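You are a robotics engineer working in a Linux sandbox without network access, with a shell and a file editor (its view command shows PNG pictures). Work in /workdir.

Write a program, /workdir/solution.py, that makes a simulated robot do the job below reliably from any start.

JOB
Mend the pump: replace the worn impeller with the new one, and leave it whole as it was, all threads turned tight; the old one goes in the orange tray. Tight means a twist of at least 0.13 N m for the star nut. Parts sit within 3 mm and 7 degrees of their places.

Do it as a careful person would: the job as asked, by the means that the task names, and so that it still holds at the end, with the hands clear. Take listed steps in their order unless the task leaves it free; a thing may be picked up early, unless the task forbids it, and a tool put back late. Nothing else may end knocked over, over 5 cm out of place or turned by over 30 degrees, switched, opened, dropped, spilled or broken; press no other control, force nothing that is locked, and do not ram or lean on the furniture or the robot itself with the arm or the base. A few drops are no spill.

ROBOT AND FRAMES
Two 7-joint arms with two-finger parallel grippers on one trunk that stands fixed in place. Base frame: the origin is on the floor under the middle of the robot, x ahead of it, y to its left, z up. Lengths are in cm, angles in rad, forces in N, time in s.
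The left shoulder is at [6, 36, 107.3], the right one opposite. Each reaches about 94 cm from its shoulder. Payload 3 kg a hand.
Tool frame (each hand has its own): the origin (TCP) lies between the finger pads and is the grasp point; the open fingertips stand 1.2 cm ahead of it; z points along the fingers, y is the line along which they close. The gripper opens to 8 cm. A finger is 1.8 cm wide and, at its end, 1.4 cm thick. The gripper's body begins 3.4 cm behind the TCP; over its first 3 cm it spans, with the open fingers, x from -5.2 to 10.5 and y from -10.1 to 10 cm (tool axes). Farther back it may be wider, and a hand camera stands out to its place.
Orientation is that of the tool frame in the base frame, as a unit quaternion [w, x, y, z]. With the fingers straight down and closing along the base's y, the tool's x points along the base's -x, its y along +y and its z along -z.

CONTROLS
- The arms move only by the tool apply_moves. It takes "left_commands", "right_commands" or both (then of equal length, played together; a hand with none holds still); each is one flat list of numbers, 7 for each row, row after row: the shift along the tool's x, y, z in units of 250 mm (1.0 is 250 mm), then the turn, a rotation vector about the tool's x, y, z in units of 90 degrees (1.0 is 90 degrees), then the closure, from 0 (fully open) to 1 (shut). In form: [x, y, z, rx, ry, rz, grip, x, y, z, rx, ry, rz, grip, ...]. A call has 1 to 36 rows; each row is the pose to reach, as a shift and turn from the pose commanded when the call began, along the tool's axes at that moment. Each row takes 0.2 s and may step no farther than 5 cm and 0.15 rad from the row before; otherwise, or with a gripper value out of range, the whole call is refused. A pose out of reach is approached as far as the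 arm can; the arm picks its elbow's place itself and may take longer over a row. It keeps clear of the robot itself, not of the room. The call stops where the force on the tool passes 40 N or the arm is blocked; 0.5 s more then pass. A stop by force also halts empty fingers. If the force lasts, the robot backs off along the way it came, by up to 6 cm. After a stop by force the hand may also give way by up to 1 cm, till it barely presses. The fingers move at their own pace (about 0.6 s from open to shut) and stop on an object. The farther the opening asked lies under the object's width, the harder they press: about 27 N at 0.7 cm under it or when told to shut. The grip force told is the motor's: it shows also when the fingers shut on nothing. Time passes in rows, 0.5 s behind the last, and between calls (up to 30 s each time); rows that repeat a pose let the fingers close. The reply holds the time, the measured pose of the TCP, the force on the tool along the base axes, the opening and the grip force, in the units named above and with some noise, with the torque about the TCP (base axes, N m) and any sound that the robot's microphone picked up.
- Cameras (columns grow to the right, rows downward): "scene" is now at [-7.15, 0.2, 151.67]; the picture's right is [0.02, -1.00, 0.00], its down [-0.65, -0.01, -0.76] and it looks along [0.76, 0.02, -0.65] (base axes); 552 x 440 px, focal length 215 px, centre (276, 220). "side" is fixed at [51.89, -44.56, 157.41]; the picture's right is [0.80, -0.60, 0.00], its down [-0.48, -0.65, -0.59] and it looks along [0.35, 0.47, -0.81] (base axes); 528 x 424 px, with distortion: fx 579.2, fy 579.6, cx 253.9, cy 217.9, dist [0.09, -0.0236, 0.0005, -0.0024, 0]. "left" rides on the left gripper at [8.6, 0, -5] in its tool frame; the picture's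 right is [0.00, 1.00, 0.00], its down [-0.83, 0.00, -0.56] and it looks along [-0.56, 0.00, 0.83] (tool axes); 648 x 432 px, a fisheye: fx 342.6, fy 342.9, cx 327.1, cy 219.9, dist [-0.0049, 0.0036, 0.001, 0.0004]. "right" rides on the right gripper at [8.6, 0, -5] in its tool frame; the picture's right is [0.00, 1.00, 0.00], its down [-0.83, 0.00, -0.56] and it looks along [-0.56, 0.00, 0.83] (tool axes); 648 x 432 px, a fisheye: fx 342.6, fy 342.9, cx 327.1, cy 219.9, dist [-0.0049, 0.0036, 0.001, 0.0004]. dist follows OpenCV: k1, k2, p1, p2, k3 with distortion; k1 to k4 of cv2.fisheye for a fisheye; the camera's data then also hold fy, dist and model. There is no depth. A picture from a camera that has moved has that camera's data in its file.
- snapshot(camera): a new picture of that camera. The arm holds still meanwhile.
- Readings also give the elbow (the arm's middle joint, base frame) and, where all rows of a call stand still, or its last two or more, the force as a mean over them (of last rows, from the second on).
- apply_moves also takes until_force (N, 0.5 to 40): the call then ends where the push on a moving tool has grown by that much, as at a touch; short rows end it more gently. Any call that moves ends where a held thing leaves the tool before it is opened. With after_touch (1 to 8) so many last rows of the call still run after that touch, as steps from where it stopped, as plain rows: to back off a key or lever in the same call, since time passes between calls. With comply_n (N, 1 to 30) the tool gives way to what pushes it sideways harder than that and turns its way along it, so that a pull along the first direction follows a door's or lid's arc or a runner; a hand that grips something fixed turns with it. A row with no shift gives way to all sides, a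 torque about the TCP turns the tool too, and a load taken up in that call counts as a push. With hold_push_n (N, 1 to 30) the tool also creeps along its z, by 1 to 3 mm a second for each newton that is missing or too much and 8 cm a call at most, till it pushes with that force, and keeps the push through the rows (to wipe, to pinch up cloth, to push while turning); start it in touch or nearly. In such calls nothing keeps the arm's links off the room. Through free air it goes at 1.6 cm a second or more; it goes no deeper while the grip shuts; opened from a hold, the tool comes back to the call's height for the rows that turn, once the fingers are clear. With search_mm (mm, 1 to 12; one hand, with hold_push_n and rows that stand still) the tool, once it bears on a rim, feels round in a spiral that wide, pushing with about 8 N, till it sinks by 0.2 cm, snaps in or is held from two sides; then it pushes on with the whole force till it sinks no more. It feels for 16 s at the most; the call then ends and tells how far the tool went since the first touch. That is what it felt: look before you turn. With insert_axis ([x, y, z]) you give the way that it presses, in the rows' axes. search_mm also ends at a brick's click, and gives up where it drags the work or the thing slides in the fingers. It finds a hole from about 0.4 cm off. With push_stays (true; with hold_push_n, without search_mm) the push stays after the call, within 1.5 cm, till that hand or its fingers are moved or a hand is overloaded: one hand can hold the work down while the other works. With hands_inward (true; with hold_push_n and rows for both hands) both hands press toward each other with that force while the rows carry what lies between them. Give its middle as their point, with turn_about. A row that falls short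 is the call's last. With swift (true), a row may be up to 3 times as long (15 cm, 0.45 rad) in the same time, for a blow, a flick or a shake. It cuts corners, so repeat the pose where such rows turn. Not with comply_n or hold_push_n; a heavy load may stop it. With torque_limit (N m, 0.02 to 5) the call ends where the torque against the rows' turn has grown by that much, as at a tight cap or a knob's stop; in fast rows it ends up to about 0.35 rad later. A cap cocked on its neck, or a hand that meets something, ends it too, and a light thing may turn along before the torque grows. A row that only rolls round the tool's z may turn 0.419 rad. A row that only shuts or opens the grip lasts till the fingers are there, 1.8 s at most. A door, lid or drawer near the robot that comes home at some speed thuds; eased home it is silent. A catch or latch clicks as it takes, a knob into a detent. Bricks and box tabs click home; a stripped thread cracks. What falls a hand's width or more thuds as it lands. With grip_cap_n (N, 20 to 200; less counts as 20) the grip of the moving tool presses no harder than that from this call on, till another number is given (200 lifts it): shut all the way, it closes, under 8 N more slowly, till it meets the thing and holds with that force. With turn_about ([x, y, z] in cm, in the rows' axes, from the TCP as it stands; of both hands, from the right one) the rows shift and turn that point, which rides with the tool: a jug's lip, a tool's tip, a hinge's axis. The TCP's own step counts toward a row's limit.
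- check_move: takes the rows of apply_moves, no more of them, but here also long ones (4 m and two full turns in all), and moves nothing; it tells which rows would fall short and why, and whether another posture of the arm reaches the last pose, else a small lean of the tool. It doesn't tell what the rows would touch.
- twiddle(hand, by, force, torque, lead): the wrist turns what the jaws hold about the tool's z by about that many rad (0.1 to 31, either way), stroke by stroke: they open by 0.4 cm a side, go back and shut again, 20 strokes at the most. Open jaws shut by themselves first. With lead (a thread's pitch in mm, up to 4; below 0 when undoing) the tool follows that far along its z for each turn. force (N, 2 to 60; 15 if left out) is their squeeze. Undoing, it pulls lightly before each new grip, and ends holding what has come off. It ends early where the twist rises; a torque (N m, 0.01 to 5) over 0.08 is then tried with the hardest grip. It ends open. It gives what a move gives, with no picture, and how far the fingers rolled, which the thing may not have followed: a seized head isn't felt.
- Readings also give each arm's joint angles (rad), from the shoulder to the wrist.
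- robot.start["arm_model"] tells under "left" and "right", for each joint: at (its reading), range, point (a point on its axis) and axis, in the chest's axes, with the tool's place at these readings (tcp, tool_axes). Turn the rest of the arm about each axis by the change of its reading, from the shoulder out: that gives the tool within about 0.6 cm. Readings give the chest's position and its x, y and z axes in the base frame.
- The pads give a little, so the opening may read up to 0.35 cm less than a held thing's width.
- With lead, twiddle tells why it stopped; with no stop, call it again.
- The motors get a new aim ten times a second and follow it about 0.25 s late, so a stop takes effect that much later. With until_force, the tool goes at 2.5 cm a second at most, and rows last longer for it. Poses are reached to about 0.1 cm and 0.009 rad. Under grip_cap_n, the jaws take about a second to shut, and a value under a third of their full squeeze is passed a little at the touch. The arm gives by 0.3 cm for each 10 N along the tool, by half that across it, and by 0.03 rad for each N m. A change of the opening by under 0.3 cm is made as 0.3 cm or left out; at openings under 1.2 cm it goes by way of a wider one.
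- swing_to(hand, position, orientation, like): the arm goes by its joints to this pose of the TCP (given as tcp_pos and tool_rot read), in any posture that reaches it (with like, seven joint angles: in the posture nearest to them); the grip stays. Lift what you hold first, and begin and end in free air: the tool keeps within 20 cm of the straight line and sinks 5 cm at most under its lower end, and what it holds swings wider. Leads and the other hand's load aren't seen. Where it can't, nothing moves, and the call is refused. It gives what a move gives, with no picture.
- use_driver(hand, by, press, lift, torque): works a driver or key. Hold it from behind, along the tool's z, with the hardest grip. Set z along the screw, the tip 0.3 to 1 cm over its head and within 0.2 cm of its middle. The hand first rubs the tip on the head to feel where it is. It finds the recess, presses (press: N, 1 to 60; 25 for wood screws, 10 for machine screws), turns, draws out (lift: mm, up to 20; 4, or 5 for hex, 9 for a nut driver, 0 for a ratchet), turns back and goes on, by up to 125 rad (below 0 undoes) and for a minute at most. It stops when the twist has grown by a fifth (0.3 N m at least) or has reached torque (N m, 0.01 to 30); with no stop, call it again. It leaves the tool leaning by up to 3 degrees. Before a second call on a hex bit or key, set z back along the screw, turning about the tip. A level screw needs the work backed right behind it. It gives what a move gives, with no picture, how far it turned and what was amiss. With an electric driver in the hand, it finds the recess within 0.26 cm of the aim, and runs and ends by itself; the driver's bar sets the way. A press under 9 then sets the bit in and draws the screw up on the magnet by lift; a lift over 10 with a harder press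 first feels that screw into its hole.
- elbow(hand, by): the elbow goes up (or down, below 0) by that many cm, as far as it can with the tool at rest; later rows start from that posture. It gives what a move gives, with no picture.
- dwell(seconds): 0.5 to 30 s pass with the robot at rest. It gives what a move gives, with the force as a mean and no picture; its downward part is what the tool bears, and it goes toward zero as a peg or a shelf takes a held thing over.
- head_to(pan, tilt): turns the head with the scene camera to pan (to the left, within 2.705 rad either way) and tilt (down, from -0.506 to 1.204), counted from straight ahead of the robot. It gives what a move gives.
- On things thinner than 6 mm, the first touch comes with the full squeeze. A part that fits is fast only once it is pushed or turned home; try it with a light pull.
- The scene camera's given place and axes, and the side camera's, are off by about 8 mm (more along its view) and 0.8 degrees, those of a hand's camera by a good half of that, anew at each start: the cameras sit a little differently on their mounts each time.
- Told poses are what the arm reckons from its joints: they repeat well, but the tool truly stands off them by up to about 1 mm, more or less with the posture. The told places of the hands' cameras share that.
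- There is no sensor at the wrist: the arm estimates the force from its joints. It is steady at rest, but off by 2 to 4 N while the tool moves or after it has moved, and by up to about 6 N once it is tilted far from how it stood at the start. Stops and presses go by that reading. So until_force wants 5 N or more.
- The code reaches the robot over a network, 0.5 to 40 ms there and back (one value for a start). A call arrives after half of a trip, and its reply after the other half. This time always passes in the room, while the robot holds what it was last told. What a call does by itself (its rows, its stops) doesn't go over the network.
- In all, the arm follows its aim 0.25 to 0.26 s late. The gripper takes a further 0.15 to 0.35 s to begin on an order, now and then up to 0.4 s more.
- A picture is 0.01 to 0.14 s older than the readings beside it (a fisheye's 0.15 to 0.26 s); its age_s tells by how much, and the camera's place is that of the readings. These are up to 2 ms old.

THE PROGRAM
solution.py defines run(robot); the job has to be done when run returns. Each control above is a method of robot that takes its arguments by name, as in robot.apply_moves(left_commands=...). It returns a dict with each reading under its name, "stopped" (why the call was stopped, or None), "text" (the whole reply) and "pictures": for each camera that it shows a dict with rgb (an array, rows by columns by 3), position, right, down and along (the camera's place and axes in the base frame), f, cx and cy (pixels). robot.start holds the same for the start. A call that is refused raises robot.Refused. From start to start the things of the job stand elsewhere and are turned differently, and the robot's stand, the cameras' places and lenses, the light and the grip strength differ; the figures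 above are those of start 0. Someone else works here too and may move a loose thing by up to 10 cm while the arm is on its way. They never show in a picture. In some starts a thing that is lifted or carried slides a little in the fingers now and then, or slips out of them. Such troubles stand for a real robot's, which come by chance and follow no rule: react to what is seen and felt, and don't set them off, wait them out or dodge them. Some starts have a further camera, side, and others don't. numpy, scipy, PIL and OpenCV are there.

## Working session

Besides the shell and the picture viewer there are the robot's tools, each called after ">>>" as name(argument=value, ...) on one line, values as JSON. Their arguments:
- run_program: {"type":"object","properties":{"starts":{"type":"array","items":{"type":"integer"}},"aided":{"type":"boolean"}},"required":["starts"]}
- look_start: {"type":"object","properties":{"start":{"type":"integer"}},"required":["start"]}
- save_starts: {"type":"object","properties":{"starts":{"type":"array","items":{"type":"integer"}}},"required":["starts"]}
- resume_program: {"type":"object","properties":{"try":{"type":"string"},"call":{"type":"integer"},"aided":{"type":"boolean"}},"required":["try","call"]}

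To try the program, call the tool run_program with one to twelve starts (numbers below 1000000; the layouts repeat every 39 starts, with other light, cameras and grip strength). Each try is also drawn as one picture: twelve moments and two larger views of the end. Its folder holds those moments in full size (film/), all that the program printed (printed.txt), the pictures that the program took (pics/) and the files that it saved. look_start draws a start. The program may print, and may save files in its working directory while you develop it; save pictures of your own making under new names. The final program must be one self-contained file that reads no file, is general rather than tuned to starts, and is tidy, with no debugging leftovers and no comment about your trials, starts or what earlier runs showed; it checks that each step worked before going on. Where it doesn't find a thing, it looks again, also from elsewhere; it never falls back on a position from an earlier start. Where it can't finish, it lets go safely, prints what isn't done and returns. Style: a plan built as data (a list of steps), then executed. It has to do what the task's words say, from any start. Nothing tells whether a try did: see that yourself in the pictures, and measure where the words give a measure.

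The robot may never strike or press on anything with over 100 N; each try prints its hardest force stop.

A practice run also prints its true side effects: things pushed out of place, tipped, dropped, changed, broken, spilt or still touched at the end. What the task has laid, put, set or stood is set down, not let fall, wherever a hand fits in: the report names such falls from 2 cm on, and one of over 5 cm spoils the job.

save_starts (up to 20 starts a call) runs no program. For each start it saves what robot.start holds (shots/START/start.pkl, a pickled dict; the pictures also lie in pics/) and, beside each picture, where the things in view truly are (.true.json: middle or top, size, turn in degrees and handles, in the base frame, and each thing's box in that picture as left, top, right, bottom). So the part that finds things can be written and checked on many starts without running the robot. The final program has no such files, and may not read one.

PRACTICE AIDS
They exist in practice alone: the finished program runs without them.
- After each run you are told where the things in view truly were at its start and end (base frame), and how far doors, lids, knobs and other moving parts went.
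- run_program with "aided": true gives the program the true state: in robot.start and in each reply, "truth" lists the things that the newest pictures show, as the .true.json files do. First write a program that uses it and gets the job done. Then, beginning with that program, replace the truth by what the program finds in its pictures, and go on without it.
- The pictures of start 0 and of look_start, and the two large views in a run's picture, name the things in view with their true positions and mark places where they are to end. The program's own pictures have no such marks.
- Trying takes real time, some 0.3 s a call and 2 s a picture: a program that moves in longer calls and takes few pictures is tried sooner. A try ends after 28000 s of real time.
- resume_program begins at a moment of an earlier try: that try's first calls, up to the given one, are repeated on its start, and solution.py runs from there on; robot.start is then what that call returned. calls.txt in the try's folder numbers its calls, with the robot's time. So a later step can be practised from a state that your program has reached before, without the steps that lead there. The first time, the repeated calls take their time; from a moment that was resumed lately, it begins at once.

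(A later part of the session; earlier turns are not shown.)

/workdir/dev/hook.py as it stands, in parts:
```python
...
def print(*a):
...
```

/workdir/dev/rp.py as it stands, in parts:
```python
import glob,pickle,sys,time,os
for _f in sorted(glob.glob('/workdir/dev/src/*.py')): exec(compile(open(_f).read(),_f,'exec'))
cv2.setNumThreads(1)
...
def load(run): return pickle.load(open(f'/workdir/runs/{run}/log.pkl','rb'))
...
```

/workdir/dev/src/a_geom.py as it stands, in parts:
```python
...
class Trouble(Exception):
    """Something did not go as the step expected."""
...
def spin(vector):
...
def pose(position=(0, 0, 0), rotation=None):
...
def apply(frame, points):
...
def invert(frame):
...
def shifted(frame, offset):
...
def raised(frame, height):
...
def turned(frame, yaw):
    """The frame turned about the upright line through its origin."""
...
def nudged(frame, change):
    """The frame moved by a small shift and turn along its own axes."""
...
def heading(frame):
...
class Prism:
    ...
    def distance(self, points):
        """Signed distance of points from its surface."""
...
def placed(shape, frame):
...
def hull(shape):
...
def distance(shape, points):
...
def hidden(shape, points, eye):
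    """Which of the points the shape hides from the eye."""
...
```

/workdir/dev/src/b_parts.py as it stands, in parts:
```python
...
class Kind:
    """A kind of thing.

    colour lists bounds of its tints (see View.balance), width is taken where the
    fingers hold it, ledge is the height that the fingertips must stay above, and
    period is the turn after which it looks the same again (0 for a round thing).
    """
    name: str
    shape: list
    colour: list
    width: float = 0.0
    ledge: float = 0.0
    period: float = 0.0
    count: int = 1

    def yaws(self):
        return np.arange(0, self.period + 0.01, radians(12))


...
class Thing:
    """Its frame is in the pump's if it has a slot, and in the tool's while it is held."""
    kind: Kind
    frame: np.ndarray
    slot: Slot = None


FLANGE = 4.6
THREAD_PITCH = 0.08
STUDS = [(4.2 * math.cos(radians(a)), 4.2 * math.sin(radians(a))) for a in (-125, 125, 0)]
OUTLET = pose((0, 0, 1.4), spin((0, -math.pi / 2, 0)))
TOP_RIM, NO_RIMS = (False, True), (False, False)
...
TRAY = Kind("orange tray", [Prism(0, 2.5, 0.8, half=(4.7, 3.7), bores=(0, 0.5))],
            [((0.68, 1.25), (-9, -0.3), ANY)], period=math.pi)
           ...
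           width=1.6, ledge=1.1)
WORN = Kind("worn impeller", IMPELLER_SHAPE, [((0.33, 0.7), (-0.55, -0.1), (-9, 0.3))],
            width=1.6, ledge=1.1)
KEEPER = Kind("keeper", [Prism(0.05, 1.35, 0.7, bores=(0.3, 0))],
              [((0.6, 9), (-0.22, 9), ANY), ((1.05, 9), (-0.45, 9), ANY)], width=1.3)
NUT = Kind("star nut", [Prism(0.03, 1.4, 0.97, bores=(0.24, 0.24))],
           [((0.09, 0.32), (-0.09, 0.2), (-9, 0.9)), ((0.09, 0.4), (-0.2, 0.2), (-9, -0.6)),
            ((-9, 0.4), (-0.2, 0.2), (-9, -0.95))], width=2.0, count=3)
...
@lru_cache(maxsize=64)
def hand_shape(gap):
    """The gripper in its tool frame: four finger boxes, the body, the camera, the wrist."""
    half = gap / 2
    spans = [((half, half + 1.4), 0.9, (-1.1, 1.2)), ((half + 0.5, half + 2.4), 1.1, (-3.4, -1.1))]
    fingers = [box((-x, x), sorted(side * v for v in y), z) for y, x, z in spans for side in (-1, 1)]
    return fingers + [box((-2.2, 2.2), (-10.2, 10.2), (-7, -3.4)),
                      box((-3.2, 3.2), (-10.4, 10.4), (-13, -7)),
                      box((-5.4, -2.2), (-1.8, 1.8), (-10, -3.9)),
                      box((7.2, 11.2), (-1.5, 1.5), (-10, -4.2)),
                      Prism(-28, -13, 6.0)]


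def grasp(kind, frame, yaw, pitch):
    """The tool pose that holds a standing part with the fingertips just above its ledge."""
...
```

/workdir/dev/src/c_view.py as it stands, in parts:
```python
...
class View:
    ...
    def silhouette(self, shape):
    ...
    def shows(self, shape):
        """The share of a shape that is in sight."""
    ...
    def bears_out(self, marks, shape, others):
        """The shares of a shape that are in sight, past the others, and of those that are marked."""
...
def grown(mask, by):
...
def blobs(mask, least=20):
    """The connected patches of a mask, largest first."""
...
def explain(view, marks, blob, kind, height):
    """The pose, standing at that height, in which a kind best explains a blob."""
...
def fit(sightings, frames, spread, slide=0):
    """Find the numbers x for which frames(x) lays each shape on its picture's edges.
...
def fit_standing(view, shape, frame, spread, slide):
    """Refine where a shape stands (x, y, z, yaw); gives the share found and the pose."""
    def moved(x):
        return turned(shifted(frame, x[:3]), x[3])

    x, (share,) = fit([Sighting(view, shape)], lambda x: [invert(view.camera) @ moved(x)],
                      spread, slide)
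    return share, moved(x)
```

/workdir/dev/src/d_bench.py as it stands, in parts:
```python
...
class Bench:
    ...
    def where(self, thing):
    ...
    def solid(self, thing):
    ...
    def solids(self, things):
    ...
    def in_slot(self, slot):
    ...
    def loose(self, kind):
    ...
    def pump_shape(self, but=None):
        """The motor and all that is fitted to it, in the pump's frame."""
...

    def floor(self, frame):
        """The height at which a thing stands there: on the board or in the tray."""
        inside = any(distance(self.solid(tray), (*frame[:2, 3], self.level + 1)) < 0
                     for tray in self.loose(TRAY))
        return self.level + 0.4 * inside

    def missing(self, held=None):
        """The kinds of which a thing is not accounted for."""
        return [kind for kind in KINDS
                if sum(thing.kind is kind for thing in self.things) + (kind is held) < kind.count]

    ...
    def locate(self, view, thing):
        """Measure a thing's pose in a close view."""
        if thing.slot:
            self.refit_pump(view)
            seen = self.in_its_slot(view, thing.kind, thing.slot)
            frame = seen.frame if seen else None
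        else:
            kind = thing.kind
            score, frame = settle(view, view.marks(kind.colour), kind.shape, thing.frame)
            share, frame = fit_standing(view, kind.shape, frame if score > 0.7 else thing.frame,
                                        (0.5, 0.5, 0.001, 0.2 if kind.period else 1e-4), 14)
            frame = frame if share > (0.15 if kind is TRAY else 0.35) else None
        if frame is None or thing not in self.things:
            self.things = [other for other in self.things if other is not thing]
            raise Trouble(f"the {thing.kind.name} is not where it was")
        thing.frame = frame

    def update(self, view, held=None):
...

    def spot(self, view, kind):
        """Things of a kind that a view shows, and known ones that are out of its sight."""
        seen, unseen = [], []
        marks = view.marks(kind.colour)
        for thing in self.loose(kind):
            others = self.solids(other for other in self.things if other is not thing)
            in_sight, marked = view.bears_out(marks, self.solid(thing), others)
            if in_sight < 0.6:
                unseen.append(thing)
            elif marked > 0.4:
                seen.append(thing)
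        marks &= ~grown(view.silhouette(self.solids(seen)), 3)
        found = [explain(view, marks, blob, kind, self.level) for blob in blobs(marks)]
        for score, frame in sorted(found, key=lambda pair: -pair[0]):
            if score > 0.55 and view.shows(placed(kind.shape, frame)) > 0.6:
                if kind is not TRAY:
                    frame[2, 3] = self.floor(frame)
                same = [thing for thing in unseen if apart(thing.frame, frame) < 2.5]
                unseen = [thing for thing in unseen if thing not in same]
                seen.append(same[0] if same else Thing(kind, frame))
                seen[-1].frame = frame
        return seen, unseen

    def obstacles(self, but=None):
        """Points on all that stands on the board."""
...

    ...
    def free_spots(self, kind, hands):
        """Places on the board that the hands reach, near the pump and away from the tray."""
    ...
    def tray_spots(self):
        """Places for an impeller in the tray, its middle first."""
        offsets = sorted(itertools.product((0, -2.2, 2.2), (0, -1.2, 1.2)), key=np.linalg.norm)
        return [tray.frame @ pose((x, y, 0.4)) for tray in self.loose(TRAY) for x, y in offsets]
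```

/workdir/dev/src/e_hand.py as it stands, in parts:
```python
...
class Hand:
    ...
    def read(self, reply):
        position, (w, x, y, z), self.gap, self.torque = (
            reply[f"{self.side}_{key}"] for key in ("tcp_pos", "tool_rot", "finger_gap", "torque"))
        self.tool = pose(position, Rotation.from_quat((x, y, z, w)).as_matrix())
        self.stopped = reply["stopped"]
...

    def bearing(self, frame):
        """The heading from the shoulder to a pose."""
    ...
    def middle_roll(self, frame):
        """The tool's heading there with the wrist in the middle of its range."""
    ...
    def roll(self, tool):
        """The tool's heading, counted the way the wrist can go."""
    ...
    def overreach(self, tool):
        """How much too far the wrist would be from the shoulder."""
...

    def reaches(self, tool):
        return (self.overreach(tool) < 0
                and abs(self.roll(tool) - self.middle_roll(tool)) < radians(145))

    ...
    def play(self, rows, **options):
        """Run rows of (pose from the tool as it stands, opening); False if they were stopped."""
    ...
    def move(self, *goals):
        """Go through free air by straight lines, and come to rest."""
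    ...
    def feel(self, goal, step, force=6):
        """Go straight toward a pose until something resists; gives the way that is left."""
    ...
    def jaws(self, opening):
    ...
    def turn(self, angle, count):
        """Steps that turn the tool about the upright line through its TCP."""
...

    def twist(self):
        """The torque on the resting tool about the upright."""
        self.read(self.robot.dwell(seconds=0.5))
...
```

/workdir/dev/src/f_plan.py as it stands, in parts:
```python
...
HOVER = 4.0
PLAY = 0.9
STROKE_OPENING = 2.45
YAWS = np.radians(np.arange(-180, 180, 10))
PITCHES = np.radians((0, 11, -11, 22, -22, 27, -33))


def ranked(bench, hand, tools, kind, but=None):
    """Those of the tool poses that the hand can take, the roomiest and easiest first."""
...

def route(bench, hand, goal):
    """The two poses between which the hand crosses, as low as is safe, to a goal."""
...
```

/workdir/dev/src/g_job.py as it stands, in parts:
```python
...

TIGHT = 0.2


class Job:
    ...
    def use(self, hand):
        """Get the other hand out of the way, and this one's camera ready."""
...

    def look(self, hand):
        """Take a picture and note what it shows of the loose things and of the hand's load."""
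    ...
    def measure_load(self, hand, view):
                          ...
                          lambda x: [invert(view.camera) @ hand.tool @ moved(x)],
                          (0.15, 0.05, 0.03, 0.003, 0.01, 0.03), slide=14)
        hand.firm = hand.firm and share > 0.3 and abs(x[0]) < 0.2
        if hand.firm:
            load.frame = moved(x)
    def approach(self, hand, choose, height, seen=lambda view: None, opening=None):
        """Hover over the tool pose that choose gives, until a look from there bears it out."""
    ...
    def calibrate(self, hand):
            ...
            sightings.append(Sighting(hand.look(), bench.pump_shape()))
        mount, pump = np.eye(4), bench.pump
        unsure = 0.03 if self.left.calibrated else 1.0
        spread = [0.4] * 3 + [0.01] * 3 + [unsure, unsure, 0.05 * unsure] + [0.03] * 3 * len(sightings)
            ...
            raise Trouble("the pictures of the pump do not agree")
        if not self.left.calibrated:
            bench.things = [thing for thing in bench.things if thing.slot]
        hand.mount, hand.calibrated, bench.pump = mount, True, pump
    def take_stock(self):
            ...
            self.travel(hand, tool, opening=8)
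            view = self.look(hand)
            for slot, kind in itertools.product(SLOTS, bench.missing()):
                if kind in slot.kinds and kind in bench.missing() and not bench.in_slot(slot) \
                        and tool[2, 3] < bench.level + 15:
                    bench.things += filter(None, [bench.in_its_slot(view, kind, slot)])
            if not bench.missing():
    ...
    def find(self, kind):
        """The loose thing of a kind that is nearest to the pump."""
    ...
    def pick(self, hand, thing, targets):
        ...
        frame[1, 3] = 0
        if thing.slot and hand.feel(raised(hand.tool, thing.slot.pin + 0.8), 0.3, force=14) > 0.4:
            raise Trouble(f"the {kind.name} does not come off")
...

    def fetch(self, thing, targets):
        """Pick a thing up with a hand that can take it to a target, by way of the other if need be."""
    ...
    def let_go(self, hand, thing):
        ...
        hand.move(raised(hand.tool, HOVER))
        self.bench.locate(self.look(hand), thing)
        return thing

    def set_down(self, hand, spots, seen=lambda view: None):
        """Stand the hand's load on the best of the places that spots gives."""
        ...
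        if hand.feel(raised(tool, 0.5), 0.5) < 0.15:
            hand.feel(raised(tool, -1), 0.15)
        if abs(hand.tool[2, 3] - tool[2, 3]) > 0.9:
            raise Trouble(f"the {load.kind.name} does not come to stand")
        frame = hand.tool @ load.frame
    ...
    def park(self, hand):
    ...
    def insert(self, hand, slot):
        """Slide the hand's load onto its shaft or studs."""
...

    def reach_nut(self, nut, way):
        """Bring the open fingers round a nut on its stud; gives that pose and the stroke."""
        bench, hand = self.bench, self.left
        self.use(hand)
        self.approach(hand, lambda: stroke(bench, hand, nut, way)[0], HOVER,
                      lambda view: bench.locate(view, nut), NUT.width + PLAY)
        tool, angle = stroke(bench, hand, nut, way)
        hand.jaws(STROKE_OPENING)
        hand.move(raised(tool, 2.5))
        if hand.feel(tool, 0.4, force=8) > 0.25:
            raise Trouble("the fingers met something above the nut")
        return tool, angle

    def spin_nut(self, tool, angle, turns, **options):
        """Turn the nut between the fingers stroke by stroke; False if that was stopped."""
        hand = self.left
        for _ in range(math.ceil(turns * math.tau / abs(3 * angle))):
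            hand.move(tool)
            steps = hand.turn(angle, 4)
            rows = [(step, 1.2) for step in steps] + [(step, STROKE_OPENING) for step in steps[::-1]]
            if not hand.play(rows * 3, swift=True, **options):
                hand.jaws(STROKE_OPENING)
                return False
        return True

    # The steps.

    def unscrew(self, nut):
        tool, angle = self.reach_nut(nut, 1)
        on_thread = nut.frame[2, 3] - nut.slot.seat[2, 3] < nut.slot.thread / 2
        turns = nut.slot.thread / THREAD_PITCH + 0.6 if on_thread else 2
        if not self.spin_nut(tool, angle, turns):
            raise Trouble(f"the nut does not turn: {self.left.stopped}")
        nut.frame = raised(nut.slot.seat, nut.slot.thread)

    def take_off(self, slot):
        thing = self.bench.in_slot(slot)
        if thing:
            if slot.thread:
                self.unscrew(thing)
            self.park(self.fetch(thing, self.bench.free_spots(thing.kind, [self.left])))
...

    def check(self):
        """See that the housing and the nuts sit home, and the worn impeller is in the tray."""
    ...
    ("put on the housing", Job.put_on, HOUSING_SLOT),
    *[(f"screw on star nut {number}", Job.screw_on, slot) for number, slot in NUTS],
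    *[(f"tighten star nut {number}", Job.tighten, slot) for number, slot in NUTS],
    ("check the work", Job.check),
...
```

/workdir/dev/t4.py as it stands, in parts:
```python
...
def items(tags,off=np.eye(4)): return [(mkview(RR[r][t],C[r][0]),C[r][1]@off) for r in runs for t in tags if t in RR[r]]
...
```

View /workdir/dev/o.png

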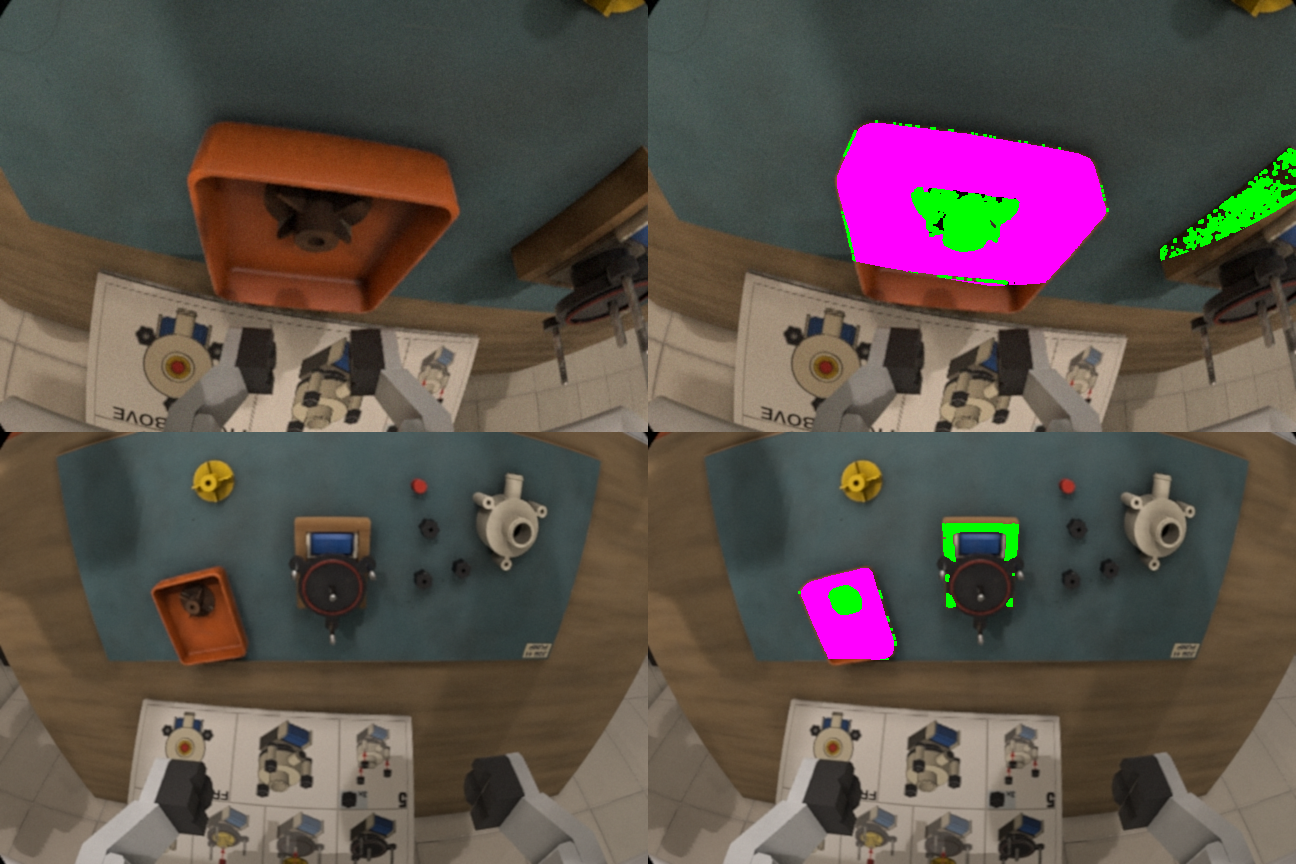

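```bash
cd /workdir; python3 - <<'EOF'
import pickle
L=pickle.load(open('/workdir/runs/017_start51/log.pkl','rb'))['log']
for i in (141,142,143,144):
    e=L[i-1]; print(i,e['left_force'],e['left_torque'],e.get('stopped'),[(t['name'][:8],t.get('centre'),t.get('tilt'),t['yaw']) for t in e['truth'] if 'centre' in t])
EOF
grep -h -A1 "gap 1.[23].* F" runs/017_start{39,41,46,44}/debug.txt | grep "until_force': 14" | cut -c1-120; echo; grep -h "until_force': 14" runs/017_*/debug.txt | grep stopped | cut -c1-140
```

```text
141 [-0.4, 0.2, 0.2] [-0.14, -0.08, 0.01] None [('new impe', [71.5, -1.2, 76.1], 0, 100.0), ('pump hou', [81.6, 10.9, 82.0], 0, -90.0), ('impeller', [82.0, 11.0, 82.4], 0, -90.0), ('star nut', [86.2, 11.0, 83.6], 0, 41.0), ('star nut', [76.6, 21.2, 75.8], 0, -32.0), ('star nut', [82.5, 21.2, 75.8], 0, 1.0), ('drain pu', [82.1, 11.0, 79.2], 0, -90.0), ('pump job', [79.5, 11.0, 75.5], 0, -90.0), ('orange t', [87.1, -4.4, 76.3], 0, 10.0), ('drain pu', [113.3, 1.8, 87.3], 0, -94.0)]
142 [0.6, 1.0, -0.3] [-0.11, 0.01, 0.0] None [('new impe', [71.5, -1.2, 76.1], 0, 100.0), ('pump hou', [81.6, 10.9, 82.1], 0, -90.0), ('impeller', [82.0, 10.9, 82.4], 0, -90.0), ('star nut', [86.2, 10.9, 83.6], 0, 41.0), ('star nut', [76.6, 21.2, 75.8], 0, -32.0), ('star nut', [82.5, 21.2, 75.8], 0, 1.0), ('drain pu', [82.1, 11.0, 79.2], 0, -90.0), ('pump job', [79.5, 11.0, 75.5], 0, -90.0), ('orange t', [87.1, -4.4, 76.3], 0, 10.0), ('drain pu', [113.3, 1.8, 87.3], 0, -94.0)]
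143 [-3.9, 2.5, -8.6] [-0.12, 0.14, -0.12] None [('new impe', [71.5, -1.2, 76.1], 0, 100.0), ('pump hou', [81.4, 10.8, 83.0], 1, -90.0), ('impeller', [81.9, 10.9, 83.4], 1, -90.0), ('star nut', [86.0, 10.8, 84.7], 1, 42.0), ('star nut', [76.6, 21.2, 75.8], 0, -32.0), ('star nut', [82.5, 21.2, 75.8], 0, 1.0), ('drain pu', [82.0, 10.9, 80.2], 1, -90.0), ('pump job', [79.5, 11.0, 75.5], 0, -90.0), ('orange t', [87.1, -4.4, 76.3], 0, 10.0), ('drain pu', [113.3, 1.8, 87.3], 0, -94.0)]
144 [-0.5, 0.6, -0.6] [-0.09, -0.25, 0.04] None [('new impe', [71.5, -1.2, 76.1], 0, 100.0), ('pump hou', [81.5, 11.0, 82.0], 0, -90.0), ('impeller', [82.0, 10.9, 82.4], 0, -90.0), ('star nut', [86.2, 10.9, 83.6], 0, 41.0), ('star nut', [76.6, 21.2, 75.8], 0, -32.0), ('star nut', [82.5, 21.2, 75.8], 0, 1.0), ('drain pu', [82.0, 10.9, 79.2], 0, -90.0), ('pump job', [79.5, 11.0, 75.5], 0, -90.0), ('orange t', [87.1, -4.4, 76.3], 0, 10.0), ('drain pu', [113.3, 1.8, 87.3], 0, -94.0)]
  494.9   179 l n5 [77.2, 1.1, 84.42] yaw -20 lean 0 gap 1.26 F [-3.4, -0.7, -2.9] {'until_force': 14} 
  465.8   177 l n5 [77.12, 10.88, 84.55] yaw -20 lean 0 gap 1.3 F [-1.1, 0.3, 0.7] {'until_force': 14}  heard: pop
  465.5   177 l n5 [76.96, 11.14, 84.52] yaw -20 lean 0 gap 1.31 F [-1.5, 0.6, -1.8] {'until_force': 14}  heard: pop
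  477.7   176 l n5 [82.06, 20.93, 84.5] yaw -10 lean 0 gap 1.29 F [-0.5, -1.5, 0.5] {'until_force': 14} 
```

```bash
cd /workdir; cat > dev/t17.py <<'EOF'
import pickle,sys,glob,numpy as np
out={}
for f in sorted(glob.glob('/workdir/runs/01[6-9]_*/log.pkl')+glob.glob('/workdir/runs/02*/log.pkl')):
    L=pickle.load(open(f,'rb'))['log']; z0=None; zs=[]
    def pump(e): 
        c=[t for t in e['truth'] or [] if t['name'].startswith('drain pump') and 'centre' in t and t['centre'][0]<100]
        return np.r_[c[0]['centre'],c[0]['yaw']] if c else np.full(4,np.nan)
    for i,e in enumerate(L):
        if e.get('kw',{}).get('until_force')==14:
            s='left' if 'left_commands' in e['kw'] else 'right'
            a=L[i-1]; out.setdefault(e['step'][:17],[]).append('%.1f%s'%(e[s+'_force'][2]-a[s+'_force'][2],'P' if e['heard'] else '')+('' if np.abs(pump(e)-pump(a)).max()<0.15 else str((pump(e)-pump(a)).round(1))))
    P=np.array([pump(e) for e in L if e['truth']]); P=P[~np.isnan(P[:,0])]
    if len(P): print(f.split('/')[-2],'pump range',(P.max(0)-P.min(0)).round(1))
for k,v in out.items(): print(k,' '.join(v))
EOF
python3 dev/t17.py
```

```text
016_start0 pump range [0.1 0.1 0.  1. ]
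016_start1 pump range [0.2 0.1 0.1 2. ]
016_start25 pump range [0.1 0.1 0.  1. ]
016_start3 pump range [0.1 0.1 0.  1. ]
017_start39 pump range [0.2 0.1 0.1 2. ]
017_start41 pump range [0.2 0.1 0.  2. ]
017_start42 pump range [0.1 0.1 0.  2. ]
017_start44 pump range [0.2 0.1 0.1 2. ]
017_start46 pump range [0.1 0.1 0.  2. ]
017_start49 pump range [0.2 0.2 0.  2. ]
017_start51 pump range [0.1 0.1 1.  2. ]
017_start56 pump range [0.  0.1 0.  1. ]
017_start57 pump range [0.  0.1 0.  2. ]
017_start64 pump range [0.2 0.2 0.1 2. ]
take off star nut 1.3 -1.5 0.0 -1.8 -3.3 -1.8 0.5 -2.9 -2.2 -0.6 -1.6 -0.8 -2.7 -2.4 -0.9 0.3 -2.0 0.0 1.2 -1.4 -8.3[-0.1 -0.1  1.   0. ] 1.0 -1.8 -3.0 -2.0 -2.2 -2.1 -1.7 -2.7 -1.9 -0.9[ 0.  0.  0. -1.]
take off the hous -3.2 -2.0 -2.2 -2.2 -3.0 -1.3 -0.4 -3.0 -1.9 -2.1
pull off the keep -0.7 -2.7P -2.4P 0.3 -2.6P[0. 0. 0. 1.] 0.5P 0.5P -2.5 1.2P -0.5P
put the worn impe -2.0 -2.9 -2.8 -0.2 -2.8 -0.2 -0.1 -1.7 -2.2 -2.7
put on the housin -2.2
```

```bash
cd /workdir; cp -r dev/src dev/src_017; python3 - <<'EOF'
import re
def sub(f,a,b,n=1):
    p='/workdir/dev/src/'+f; s=open(p).read()
    assert s.count(a)==n,(f,a,s.count(a)); open(p,'w').write(s.replace(a,b))
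def between(f,a,b,new):
    p='/workdir/dev/src/'+f; s=open(p).read()
    i=s.index(a); j=s.index(b,i); open(p,'w').write(s[:i]+new+s[j:])
# parts
sub('b_parts.py','''    period is the turn after which it looks the same again (0 for a round thing).
''','''    period is the turn after which it looks the same again (0 for a round thing).
    tips are the angles at which it may be set down on its rim.
''')
sub('b_parts.py','''    count: int = 1

''','''    count: int = 1
    tips: tuple = (0.0,)

''')
sub('b_parts.py','''    slot: Slot = None

''','''    slot: Slot = None

    def lift(self):
        """How far it stands above the seat of its slot."""
        return self.frame[2, 3] - self.slot.seat[2, 3]

''')
sub('b_parts.py','''(-9, 0.3))],
            width=1.6, ledge=1.1)''','''(-9, 0.3))],
            width=1.6, ledge=1.1, tips=(0.0, 0.2, -0.2, 0.4, -0.4))''')
sub('b_parts.py','''ANY)], width=1.3)''','''ANY)],
              width=1.3, ledge=0.1)''')
sub('b_parts.py','def hand_shape(gap):','def hand_shape(gap, tip=1.2):')
sub('b_parts.py','0.9, (-1.1, 1.2))','0.9, (-1.1, tip))')
# view
sub('c_view.py','''    return share, moved(x)

''','''    return share, moved(x)


def fit_mount(sightings, mount, frame, unsure):
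    """Refine a hand camera's mount together with the pose of a shape seen in several views.

    unsure is how far that pose may be off. Gives the share found, the mount and the pose.
    """
    def moved(x):
        return nudged(mount, x[:6]), turned(shifted(frame, (x[6], x[7], 0)), x[8])

    def frames(x):
        camera, shape = moved(x)
        return [invert(sighting.view.told @ camera) @ shifted(shape, slack)
                for sighting, slack in zip(sightings, x[9:].reshape(-1, 3))]

    spread = [0.4, 0.4, 0.7] + [0.01] * 3 + [unsure, unsure, 0.05 * unsure]
    for slide in (35, 8, 8, 8, 8):
        x, shares = fit(sightings, frames, spread + [0.03] * 3 * len(sightings), slide)
        mount, frame = moved(x)
        if np.linalg.norm(x[:3]) < 0.05:
            break
    return np.mean(shares), mount, frame

''')
# bench
between('d_bench.py','    def floor(self, frame):','    def missing(','''    def in_tray(self, frame):
        return any(distance(self.solid(tray), (*frame[:2, 3], self.level + 1)) < 0
                   for tray in self.loose(TRAY))

    def floor(self, frame):
        """The height at which a thing stands there: on the board or in the tray."""
        return self.level + 0.4 * self.in_tray(frame)

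''')
between('d_bench.py','    def spot(self, view, kind):','    def obstacles(','''    def spot(self, view, kind):
        """Things of a kind that a view shows, and known ones that are out of its sight."""
        seen, unseen = [], []
        marks = view.marks(kind.colour)
        for thing in self.loose(kind):
            others = [other for other in self.things if other is not thing
                      and not (other.kind is TRAY and self.in_tray(thing.frame))]
            in_sight, marked = view.bears_out(marks, self.solid(thing), self.solids(others))
            if in_sight < 0.6:
                unseen.append(thing)
            elif marked > 0.4:
                seen.append(thing)
        marks &= ~grown(view.silhouette(self.solids(seen + unseen)), 3)
        found = [explain(view, marks, blob, kind, self.level) for blob in blobs(marks)]
        for score, frame in sorted(found, key=lambda pair: -pair[0]):
            if score > 0.55 and view.shows(placed(kind.shape, frame)) > 0.6:
                if kind is not TRAY:
                    frame[2, 3] = self.floor(frame)
                seen.append(Thing(kind, frame))
        return seen, unseen

''')
sub('d_bench.py','(0, -2.2, 2.2), (0, -1.2, 1.2)','(0, -2.3, 2.3), (0, -1.3, 1.3)')
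# hand
sub('e_hand.py','''        position, (w, x, y, z), self.gap, self.torque = (
            reply[f"{self.side}_{key}"] for key in ("tcp_pos", "tool_rot", "finger_gap", "torque"))
''','''        position, (w, x, y, z), self.gap, (_, _, self.upthrust), (_, _, self.twist) = (
            reply[f"{self.side}_{key}"]
            for key in ("tcp_pos", "tool_rot", "finger_gap", "force", "torque"))
''')
sub('e_hand.py','''    def reaches(self, tool):
        return (self.overreach(tool) < 0
''','''    def reaches(self, tool, spare=0.0):
        return (self.overreach(tool) < -spare
''')
between('e_hand.py','    def twist(self):','    def look(','')
# plan
between('f_plan.py','def ranked(','def route(','''def ranked(bench, hand, tools, kind, but=None, spare=0.0):
    """Those of the tool poses that the hand can take, the roomiest and easiest first."""
    tools = [tool for tool in tools if hand.reaches(tool, spare)]
    if not tools:
        return []
    points, shape = bench.obstacles(but), hand_shape(kind.width + PLAY, tip=0.9)
    rooms = [bench.room(placed(shape, tool), points, 0.15) for tool in tools]
    merits = [(min(room, 1.2) - 0.25 * abs(hand.roll(tool) - hand.bearing(tool))
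               - 0.15 * abs(hand.roll(tool) - hand.roll(hand.tool)), tool)
              for room, tool in zip(rooms, tools) if room > 0.25]
    return [tool for _, tool in sorted(merits, key=lambda pair: -pair[0])]


def underfoot(load, tip):
    """The level frame, in the tool's, on which a held part stands when tipped by an angle."""
    frame = pose(load.frame[:3, 3], spin((0, tip, 0)) @ load.frame[:3, :3])
    lowest = hull(placed(load.kind.shape, invert(frame) @ load.frame))[:, 2].min()
    return frame @ pose((0, 0, min(lowest, 0)))


def placing(bench, hand, load, targets, but=None, spare=0.0):
    """The best tool pose that stands a held part on the first target where it can, or None."""
    for tip, target in itertools.product(load.kind.tips, targets):
        hold = invert(underfoot(load, tip))
        turns = [0] if load.kind.period else YAWS - heading(target @ hold)
        tools = [turned(target, turn) @ hold for turn in turns]
        for tool in ranked(bench, hand, tools, load.kind, but, spare):
            return tool
    return None


def picking(bench, hand, thing, targets, spare=0.3):
    """The least leaning grasp that sees a thing and can take it to a target, or None."""
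    kind, frame = thing.kind, bench.where(thing)
    others = placed(bench.pump_shape(but=thing), bench.pump)
    top = apply(frame, [(0, 0, kind.ledge + 1.6)])
    for pitch in PITCHES:
        tools = ranked(bench, hand, [grasp(kind, frame, yaw, pitch) for yaw in YAWS], kind, thing)
        tools = [tool for tool in tools
                 if not hidden(others, top, apply(raised(tool, HOVER), hand.eye))[0]]
        for tool in tools if kind.period else tools[:1]:
            load = Thing(kind, invert(tool) @ frame)
            if placing(bench, hand, load, targets, thing, spare) is not None:
                return tool
    return None


def stroke(bench, hand, nut, way):
    """The tool pose where a wide stroke on a nut ends, and the turn back to its start.

    way is 1 to undo the nut and -1 to do it up.
    """
    frame = raised(bench.pump @ nut.slot.seat, 0.15)
    points, shape = bench.obstacles(nut), hand_shape(STROKE_OPENING)
    yaws = (round(hand.middle_roll(frame) / NOTCH) + np.arange(-24, 25)) * NOTCH
    strokes = []
    for pitch in PITCHES[:6]:
        tools = [grasp(NUT, frame, yaw, pitch) for yaw in yaws[::-way]]
        free = [hand.reaches(tool) and bench.room(placed(shape, tool), points, 0.15) > 0.2
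                for tool in tools]
        for last, tool in enumerate(tools):
            notches = len(list(itertools.takewhile(bool, free[last:last + 17]))) - 1
            merit = notches - 4 * abs(pitch) - 0.2 * abs(hand.roll(tool) - hand.roll(hand.tool))
            strokes.append((merit, notches, tool))
        if max(notches for _, notches, _ in strokes) >= 14:
            break
    _, notches, tool = max(strokes, key=lambda found: found[0])
    if notches < 7:
        raise Trouble("there is no room to turn the nut")
    return tool, -way * notches * NOTCH


''')
sub('f_plan.py','STROKE_OPENING = 2.45\n','STROKE_OPENING = 2.45\nNOTCH = radians(6)\n')
# job
sub('g_job.py','TIGHT = 0.2\n','SNUG, TIGHT = 0.07, 0.13\nTWIST_MARGINS = np.linspace(0.06, 0.02, 12)\n')
sub('g_job.py','(0.15, 0.05, 0.03, 0.003, 0.01, 0.03), slide=14)\n        hand.firm = hand.firm and share > 0.3 and abs(x[0]) < 0.2\n',
 '(0.1, 0.05, 0.12, 0.003, 0.01, 0.03), slide=14)\n        hand.firm = hand.firm and share > 0.3 and abs(x[0]) < 0.2 and -0.3 < x[2] < 0.5\n')
between('g_job.py','        mount, pump = np.eye(4), bench.pump\n','        if not self.left.calibrated:\n            bench.things','''        unsure, fits = 0.03 if self.left.calibrated else 1.0, []
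        for depth in (0, 1.3, -1.3):
            fits.append(fit_mount(sightings, pose((0, 0, depth)), bench.pump, unsure))
            if fits[-1][0] > 0.66:
                break
        share, mount, pump = max(fits, key=lambda found: found[0])
        if share < 0.52:
            raise Trouble("the pictures of the pump do not agree")
''')
between('g_job.py','        if thing.slot and hand.feel(raised(hand.tool, thing.slot.pin','    def fetch(','''        if thing.slot:
            self.pull_off(hand, thing)
        bench.things.remove(thing)
        hand.load, hand.firm = Thing(kind, frame), True
        hand.move(raised(hand.tool, 0 if thing.slot else 1.5))

    def pull_off(self, hand, thing):
        """Draw a part off its shaft or studs, and back down if the pump's weight comes with it."""
        start, unloaded = hand.tool, hand.upthrust
        for height in (1.0, thing.slot.pin + 0.8):
            if hand.feel(raised(start, height), 0.3, force=14) > 0.4 or hand.upthrust < unloaded - 5.5:
                hand.feel(start, 0.3, force=14)
                raise Trouble(f"the {thing.kind.name} does not come off")

''')
sub('g_job.py','''        self.bench.locate(self.look(hand), thing)
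        return thing
''','''        view = self.look(hand)
        if thing.slot or not self.bench.in_tray(thing.frame):
            self.bench.locate(view, thing)
        return thing
''')
sub('g_job.py','''            hand.feel(raised(tool, -1), 0.15)
        if abs(hand.tool[2, 3] - tool[2, 3]) > 0.9:
''','''            hand.feel(raised(tool, -1), 0.15)
        if hand.tool[2, 3] > tool[2, 3] + 0.9:
''')
between('g_job.py','    def reach_nut(','    def check(self):','''    def reach_nut(self, nut, way):
        """Bring the open fingers round a nut on its stud; gives the stroke that turns it."""
        bench, hand = self.bench, self.left
        self.use(hand)
        self.approach(hand, lambda: stroke(bench, hand, nut, way)[0], HOVER,
                      lambda view: bench.locate(view, nut), NUT.width + PLAY)
        tool, back = stroke(bench, hand, nut, way)
        hand.jaws(STROKE_OPENING)
        hand.move(raised(tool, 2.5))
        if hand.feel(tool, 0.4, force=8) > 0.25:
            raise Trouble("the fingers met something above the nut")
        return tool, back

    def spin_nut(self, tool, back, turns, **options):
        """Turn the nut by quick strokes until they are stopped; gives the turns that are left."""
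        hand = self.left
        while turns > 0:
            hand.move(tool)
            steps = hand.turn(back, 4)
            rows = ([(step, STROKE_OPENING) for step in steps[1:]]
                    + [(step, 1.2) for step in steps[::-1]] + [(steps[0], STROKE_OPENING)])
            if not hand.play(rows * 3, swift=True, **options):
                hand.jaws(STROKE_OPENING)
                break
            turns -= 3 * abs(back) / math.tau
        return turns

    def wring(self, tool, back, wanted):
        """Turn the nut on by one slow stroke, or until it resists; gives the twist that it bore."""
        hand = self.left
        hand.move(turned(tool, back))
        step = hand.turn(-NOTCH, 1)[1]
        hand.play([(step, STROKE_OPENING)])
        idle = hand.twist
        hand.jaws(0)
        for _ in range(round(back / NOTCH) - 1):
            if not hand.play([(step, 0)]) or hand.twist - idle > wanted + 0.03:
                break
        held = hand.twist
        hand.jaws(STROKE_OPENING)
        return held - hand.twist

    def turn_down(self, nut, wanted):
        """Do a nut up until it bears a twist, with a margin for the arm's coarse sense of it."""
        tool, back = self.reach_nut(nut, -1)
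        thread = nut.slot.thread
        turns = thread / THREAD_PITCH if nut.lift() > thread / 2 else 0
        for margin in TWIST_MARGINS:
            turns = max(self.spin_nut(tool, back, turns, torque_limit=0.3), 0.5)
            twist = self.wring(tool, back, wanted + margin)
            if twist >= wanted + margin:
                break
        else:
            raise Trouble("the nut does not come to bear")
        nut.frame = nut.slot.seat
        self.left.move(raised(self.left.tool, HOVER))
        self.bench.locate(self.look(self.left), nut)
        if nut.lift() > thread / 2:
            raise Trouble("the nut has not gone down")
        print(f"  it bears a twist of {twist:.2f} N m")

    # The steps.

    def unscrew(self, nut):
        tool, back = self.reach_nut(nut, 1)
        thread = nut.slot.thread
        turns = thread / THREAD_PITCH + 0.6 if nut.lift() < thread / 2 else 2
        if self.spin_nut(tool, back, turns) > 0:
            raise Trouble(f"the nut does not turn: {self.left.stopped}")
        nut.frame = raised(nut.slot.seat, thread)

    def take_off(self, slot):
        thing = self.bench.in_slot(slot)
        if thing:
            if slot.thread:
                self.unscrew(thing)
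            self.park(self.fetch(thing, self.bench.free_spots(thing.kind, [self.left])))

    def discard(self):
        bench = self.bench
        worn = next((thing for thing in bench.things if thing.kind is WORN), None) or self.find(WORN)
        tray = self.find(TRAY)
        if worn.slot or not bench.in_tray(worn.frame):
            self.set_down(self.fetch(worn, bench.tray_spots()), bench.tray_spots,
                          lambda view: bench.locate(view, tray))
        if not bench.in_tray(self.find(WORN).frame):
            raise Trouble("the worn impeller is not in the tray")

    def put_on(self, slot):
        bench = self.bench

        def is_on(thing):
            return thing and thing.lift() < slot.thread + 0.25

        thing = bench.in_slot(slot)
        if not is_on(thing):
            thing = thing or self.find(slot.kinds[0])
            if not is_on(self.insert(self.fetch(thing, [bench.pump @ slot.seat]), slot)):
                raise Trouble(f"the {thing.kind.name} is not home")

    def screw_on(self, slot, twist):
        """Put a nut on its stud, unless it is there, and do it up to a twist."""
        self.put_on(slot)
        self.turn_down(self.bench.in_slot(slot), twist)

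''')
sub('g_job.py','''Job.screw_on, slot) for''','''Job.screw_on, slot, SNUG) for''')
sub('g_job.py','''Job.tighten, slot) for''','''Job.screw_on, slot, TIGHT) for''')
EOF
dev/build.sh; grep -n "torque\b\|\.twist" dev/src/*.py; grep -l crack runs/*/debug.txt; (python3 dev/t10.py $(seq 0 19) > /tmp/a.txt &  python3 dev/t10.py $(seq 20 38) > /tmp/b.txt; wait); cat /tmp/a.txt /tmp/b.txt | cut -c1-260
```

```text
1502 solution.py
dev/src/e_hand.py:21:        position, (w, x, y, z), self.gap, (_, _, self.upthrust), (_, _, self.twist) = (
dev/src/e_hand.py:23:            for key in ("tcp_pos", "tool_rot", "finger_gap", "force", "torque"))
dev/src/g_job.py:306:        idle = hand.twist
dev/src/g_job.py:309:            if not hand.play([(step, 0)]) or hand.twist - idle > wanted + 0.03:
dev/src/g_job.py:311:        held = hand.twist
dev/src/g_job.py:313:        return held - hand.twist
0 [-72/0 -96] -100/0>-40 [-12/0 -96] -30/0>-30 [36/27 -84] -20/11>-30 -0/0>-0 -20/0>-20 T R-0/11>10 | -0/0>-0 -20/0>-20 -10/0>-10 -40/0>30 -20/0>-30 -20/11>-20 12s
[[-4, 11], [-10, 9], [-5, 15], [2, 21], [-13, 5]]
1 [-72/0 -96] -100/0>-50 [-12/0 -96] -30/0>-70 [36/0 -96] -10/0>-10 -0/0>-0 -10/0>-10 T -0/0>-20 | -30/0>0 -10/0>-10 -0/0>-0 -40/0>30 30/0>-30 -10/0>-10 10s
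2 [-72/0 -96] -100/0>-60 [-12/0 -96] -30/0>-20 [36/0 -96] -20/0>20 -0/0>-0 -20/0>-20 T -0/0>-20 | -20/0>-0 -10/0>-20 -10/0>-10 -50/0>30 20/0>-30 -20/0>-20 10s
3 [-72/0 -96] -100/0>-60 [-12/0 -96] -30/0>-20 [36/27 -84] -10/22>-10 -0/11>-0 -20/11>-10 T -0/11>-20 | -20/11>0 -10/11>-20 -10/11>-10 -50/0>30 -20/0>-30 -20/22>-10 10s
4 [-72/0 -96] -100/0>-50 [-12/0 -96] -30/0>-70 [36/0 -96] -20/0>-20 -0/0>-0 -20/0>-20 T -0/0>-20 | -30/0>0 -20/0>-20 -10/0>-10 -40/0>30 30/0>-30 -20/0>-20 6s
5 [-72/0 -96] -100/0>-60 [-12/0 -96] -30/0>-20 [42/11 -96] -10/11>-10 -0/0>-0 -10/0>-10 T -0/0>-20 | -20/0>-0 -10/0>-10 -0/0>-0 -50/0>30 -20/0>-30 -10/11>-10 6s
6 [-72/0 -96] -100/0>-60 [-12/0 -96] -30/0>-20 [36/0 -96] -20/0>20 -0/0>-0 -20/0>-20 T -0/0>-30 | -10/0>-0 -10/0>-20 -10/0>-10 -50/0>30 20/0>-30 -20/0>-20 7s
7 [-72/0 -96] -100/0>-60 [-12/0 -96] -30/0>-20 [36/0 -96] -20/0>20 -0/0>-0 -20/0>-20 T -0/0>-20 | 10/0>0 -10/0>-20 -10/0>-10 -50/0>30 20/0>-30 -20/0>-20 6s
8 [-72/0 -96] -100/0>-60 [-12/0 -96] -30/0>-20 [36/0 -96] -20/0>20 -0/0>-0 -20/0>-20 T -0/0>-20 | -30/0>0 -10/0>-20 -10/0>-10 -50/0>30 20/0>-30 -20/0>-20 6s
9 [-72/0 -96] -100/0>-50 [-12/0 -96] -30/0>-70 [36/0 -96] -10/0>-10 -0/0>-0 -10/0>-10 T -0/0>-30 | -30/0>0 -10/0>-10 -0/0>-0 -40/0>30 30/0>-30 -10/0>-10 6s
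10 [-72/0 -96] -100/0>-50 [-12/0 -96] -30/0>-70 [36/0 -96] -20/0>-20 -0/0>-0 -20/0>-20 T -0/0>-20 | -30/0>0 -20/0>-20 -10/0>-10 -40/0>30 30/0>-30 -20/0>-20 6s
11 [-72/0 -96] -100/0>-80 [-12/0 -96] -30/0>-20 [42/11 -96] -20/11>-20 -0/0>-0 -20/0>-20 T -0/11>-10 | -20/0>-0 -20/0>-20 -10/0>-10 -70/0>-100 -20/0>-30 -20/11>-20 9s
12 [-72/0 -96] -100/0>-60 [-12/0 -96] -30/0>-20 [36/27 -84] -10/22>-10 -0/11>-0 -20/11>-20 T -0/11>-30 | -30/11>-0 -20/11>-20 -10/11>-10 -50/0>30 -20/0>-30 -20/22>-10 9s
13 [-72/0 -96] -100/0>-60 [-12/0 -96] -30/0>-20 [36/0 -96] -20/0>20 -0/0>-0 -20/0>-20 T -0/0>-10 | -30/0>0 -10/0>-20 -10/0>-10 -50/0>30 20/0>-30 -20/0>-20 7s
14 [-72/0 -96] -100/0>-60 [-12/0 -96] -30/0>-20 [42/11 -96] -20/11>-70 -0/0>-0 -20/0>-20 T -0/11>-10 | -30/0>0 -20/0>-20 -10/0>-10 -50/0>-100 -80/0>-30 -20/11>-20 8s
15 [-72/0 -96] -100/0>-60 [-12/0 -96] -30/0>-20 [36/0 -96] -10/0>20 -0/0>-0 -10/0>-10 T -0/0>-20 | -20/0>-0 -10/0>-10 -0/0>-0 -50/0>30 20/0>-30 -20/0>-20 7s
16 [-72/0 -96] -100/0>-60 [-12/0 -96] -30/0>-20 [36/0 -96] -20/0>20 -0/0>-0 -20/0>-20 T -0/0>-20 | -60/0>0 -10/0>-20 -10/0>-10 -50/0>30 20/0>-30 -20/0>-20 7s
17 [-72/0 -96] -100/0>-50 [-12/0 -96] -30/0>-10 [36/27 -84] -10/22>-10 -0/11>-0 -20/11>-20 T -60/22>-20 | -30/11>-0 -20/11>-20 -10/11>-10 -40/0>30 -10/0>-30 -20/22>-10 7s
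18 [-72/0 -96] -100/0>-50 [-12/0 -96] -30/0>-70 [36/27 -84] -20/11>-20 -0/0>-0 -20/0>-20 T -120/-22>150 | -40/27>-50 -30/0>-30 -20/0>-20 -40/0>30 30/0>-30 -20/22>-10 7s
19 [-72/0 -96] -100/0>-60 [-12/0 -96] -30/0>-20 [36/0 -96] -20/0>20 -0/0>-0 -20/0>-20 T -0/0>-10 | -30/0>0 -10/0>-20 -10/0>-10 -50/0>30 20/0>-30 -20/0>-20 7s
20 [-72/0 -96] -100/0>-60 [-12/0 -96] -30/0>-20 [36/0 -96] -20/0>20 -0/0>-0 -20/0>-20 T -0/0>-30 | -30/0>0 -10/0>-20 -10/0>-10 -50/0>30 20/0>-30 -20/0>-20 10s
21 [-72/0 -96] -100/0>-60 [-12/0 -96] -30/0>-20 [36/27 -84] -20/11>-40 -0/0>-0 -20/0>-50 T -60/11>-30 | -30/0>0 10/0>-20 -20/0>-20 -50/0>-100 -20/0>-30 -40/22>-10 11s
22 [-72/0 -96] -100/0>-50 [-12/0 -96] -30/0>-70 [42/11 -96] -20/11>-20 -0/0>-0 -20/0>-20 T -0/11>-10 | -20/11>0 -20/0>-20 -10/0>-10 -40/0>30 30/0>-30 -20/11>-20 10s
23 [-72/0 -96] -100/0>-50 [-12/0 -96] -30/0>-10 [48/22 -96] -10/11>-10 -0/0>-0 -10/0>-20 T -0/11>-10 | -50/11>-0 -20/0>-20 -0/0>-0 -40/0>30 -10/0>-30 -20/11>-20 9s
24 [-72/0 -96] -100/0>-60 [-12/0 -96] -30/0>-20 [36/0 -96] -20/0>20 -0/0>-0 -20/0>-20 T -0/0>-20 | -20/0>-0 -10/0>-20 -10/0>-10 -50/0>30 20/0>-30 -20/0>-20 7s
25 [-72/0 -96] -100/0>-60 [-12/0 -96] -30/0>-20 [36/27 -84] -10/22>-30 -0/11>-0 -20/11>0 T relay -0/11>10 R20/11>20 | -30/11>-0 -0/11>-20 -10/11>-10 -50/0>30 -20/0>-30 -10/22>-10 9s
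[[-1, 11], [-7, 11], [-2, 15], [-8, 20], [-11, 8]]
26 [-72/0 -96] -100/0>-60 [-12/0 -96] -30/0>-20 [36/27 -84] -20/11>-40 -0/0>-0 -20/0>-50 T -60/11>-30 | -40/11>0 10/0>-20 -20/0>-20 -50/0>-100 -20/0>-30 -50/11>-20 7s
27 [-72/0 -96] -100/0>-60 [-12/0 -96] -30/0>-20 [48/22 -96] -10/11>-10 -0/0>-0 -10/0>-10 T -0/0>-20 | -30/0>0 -10/0>-10 -0/0>-0 -50/0>30 -20/0>-30 -10/11>-10 6s
28 [-72/0 -96] -100/0>-70 [-12/0 -96] -30/0>-30 [36/27 -84] -20/11>-20 -0/0>-0 -20/0>-20 T -120/-22>140 | -20/0>-0 -20/0>-20 -10/0>-10 -60/0>-100 -30/0>-30 -20/22>-10 7s
29 [-72/0 -96] -100/0>-60 [-12/0 -96] -30/0>-20 [36/0 -96] -20/0>20 -0/0>-0 -20/0>-20 T -0/0>-20 | -30/0>0 -10/0>-20 -10/0>-10 -50/0>30 20/0>-30 -20/0>-20 6s
30 [-72/0 -96] -100/0>-20 [-12/0 -96] -30/0>-30 [36/27 -84] -20/11>-20 -0/0>-0 -20/0>10 T R-0/11>10 | -60/0>0 10/0>-20 -20/0>-20 -20/0>30 -20/0>-30 -20/22>-10 8s
31 [-72/0 -96] -100/0>-50 [-12/0 -96] -30/0>-10 [36/0 -96] -10/0>30 -0/0>-0 -10/0>-10 T -0/0>-20 | -30/0>0 -10/0>-10 -0/0>-0 -40/0>30 30/0>-30 -10/0>-10 7s
32 [-72/0 -96] -100/0>-50 [-12/0 -96] -30/0>-70 [36/0 -96] -20/0>-20 -0/0>-0 -20/0>-20 T -0/0>-30 | -0/0>-0 -20/0>-20 -10/0>-10 -40/0>30 30/0>-30 -20/0>-20 7s
33 [-72/0 -96] -100/0>-60 [-12/0 -96] -30/0>-20 [48/22 -96] -10/11>-30 -0/0>-0 -10/0>10 T -0/0>-30 | -30/0>0 10/0>-10 -0/0>-0 -50/0>30 -20/0>-30 -20/11>-20 8s
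34 [-72/0 -96] -100/0>-60 [-12/0 -96] -30/0>-20 [36/0 -96] -20/0>20 -0/0>-0 -20/0>-20 T -0/0>-20 | -30/0>0 -10/0>-20 -10/0>-10 -50/0>30 20/0>-30 -20/0>-20 6s
35 [-72/0 -96] -100/0>-60 [-12/0 -96] -30/0>-20 [36/27 -84] -20/11>-40 -0/0>-0 -20/0>-50 T R-0/11>10 | -60/0>0 10/0>-20 -20/0>-20 -50/0>-100 -20/0>-30 -40/22>-10 7s
36 [-72/0 -96] -100/0>-60 [-12/0 -96] -30/0>20 [42/11 -96] -20/11>-30 -0/0>-0 -20/0>-20 T -0/11>-10 | -10/0>-0 -20/0>-20 -10/0>-10 -50/0>30 10/0>-30 -20/11>-20 7s
37 [-72/0 -96] -100/0>-60 [-12/0 -96] -30/0>-20 [42/11 -96] -20/11>-60 -0/0>-0 -20/0>-20 T -0/11>-40 | -40/0>-0 -20/0>-20 -10/0>-10 -50/0>-100 -20/0>-30 -60/11>-20 6s
38 [-72/0 -96] -100/0>-60 [-12/0 -96] -30/0>-20 [36/0 -96] -10/0>20 -0/0>-0 -10/0>-10 T -0/0>-20 | -40/0>-0 -0/0>-10 -0/0>-0 -50/0>30 20/0>-30 -20/0>-10 6s
```

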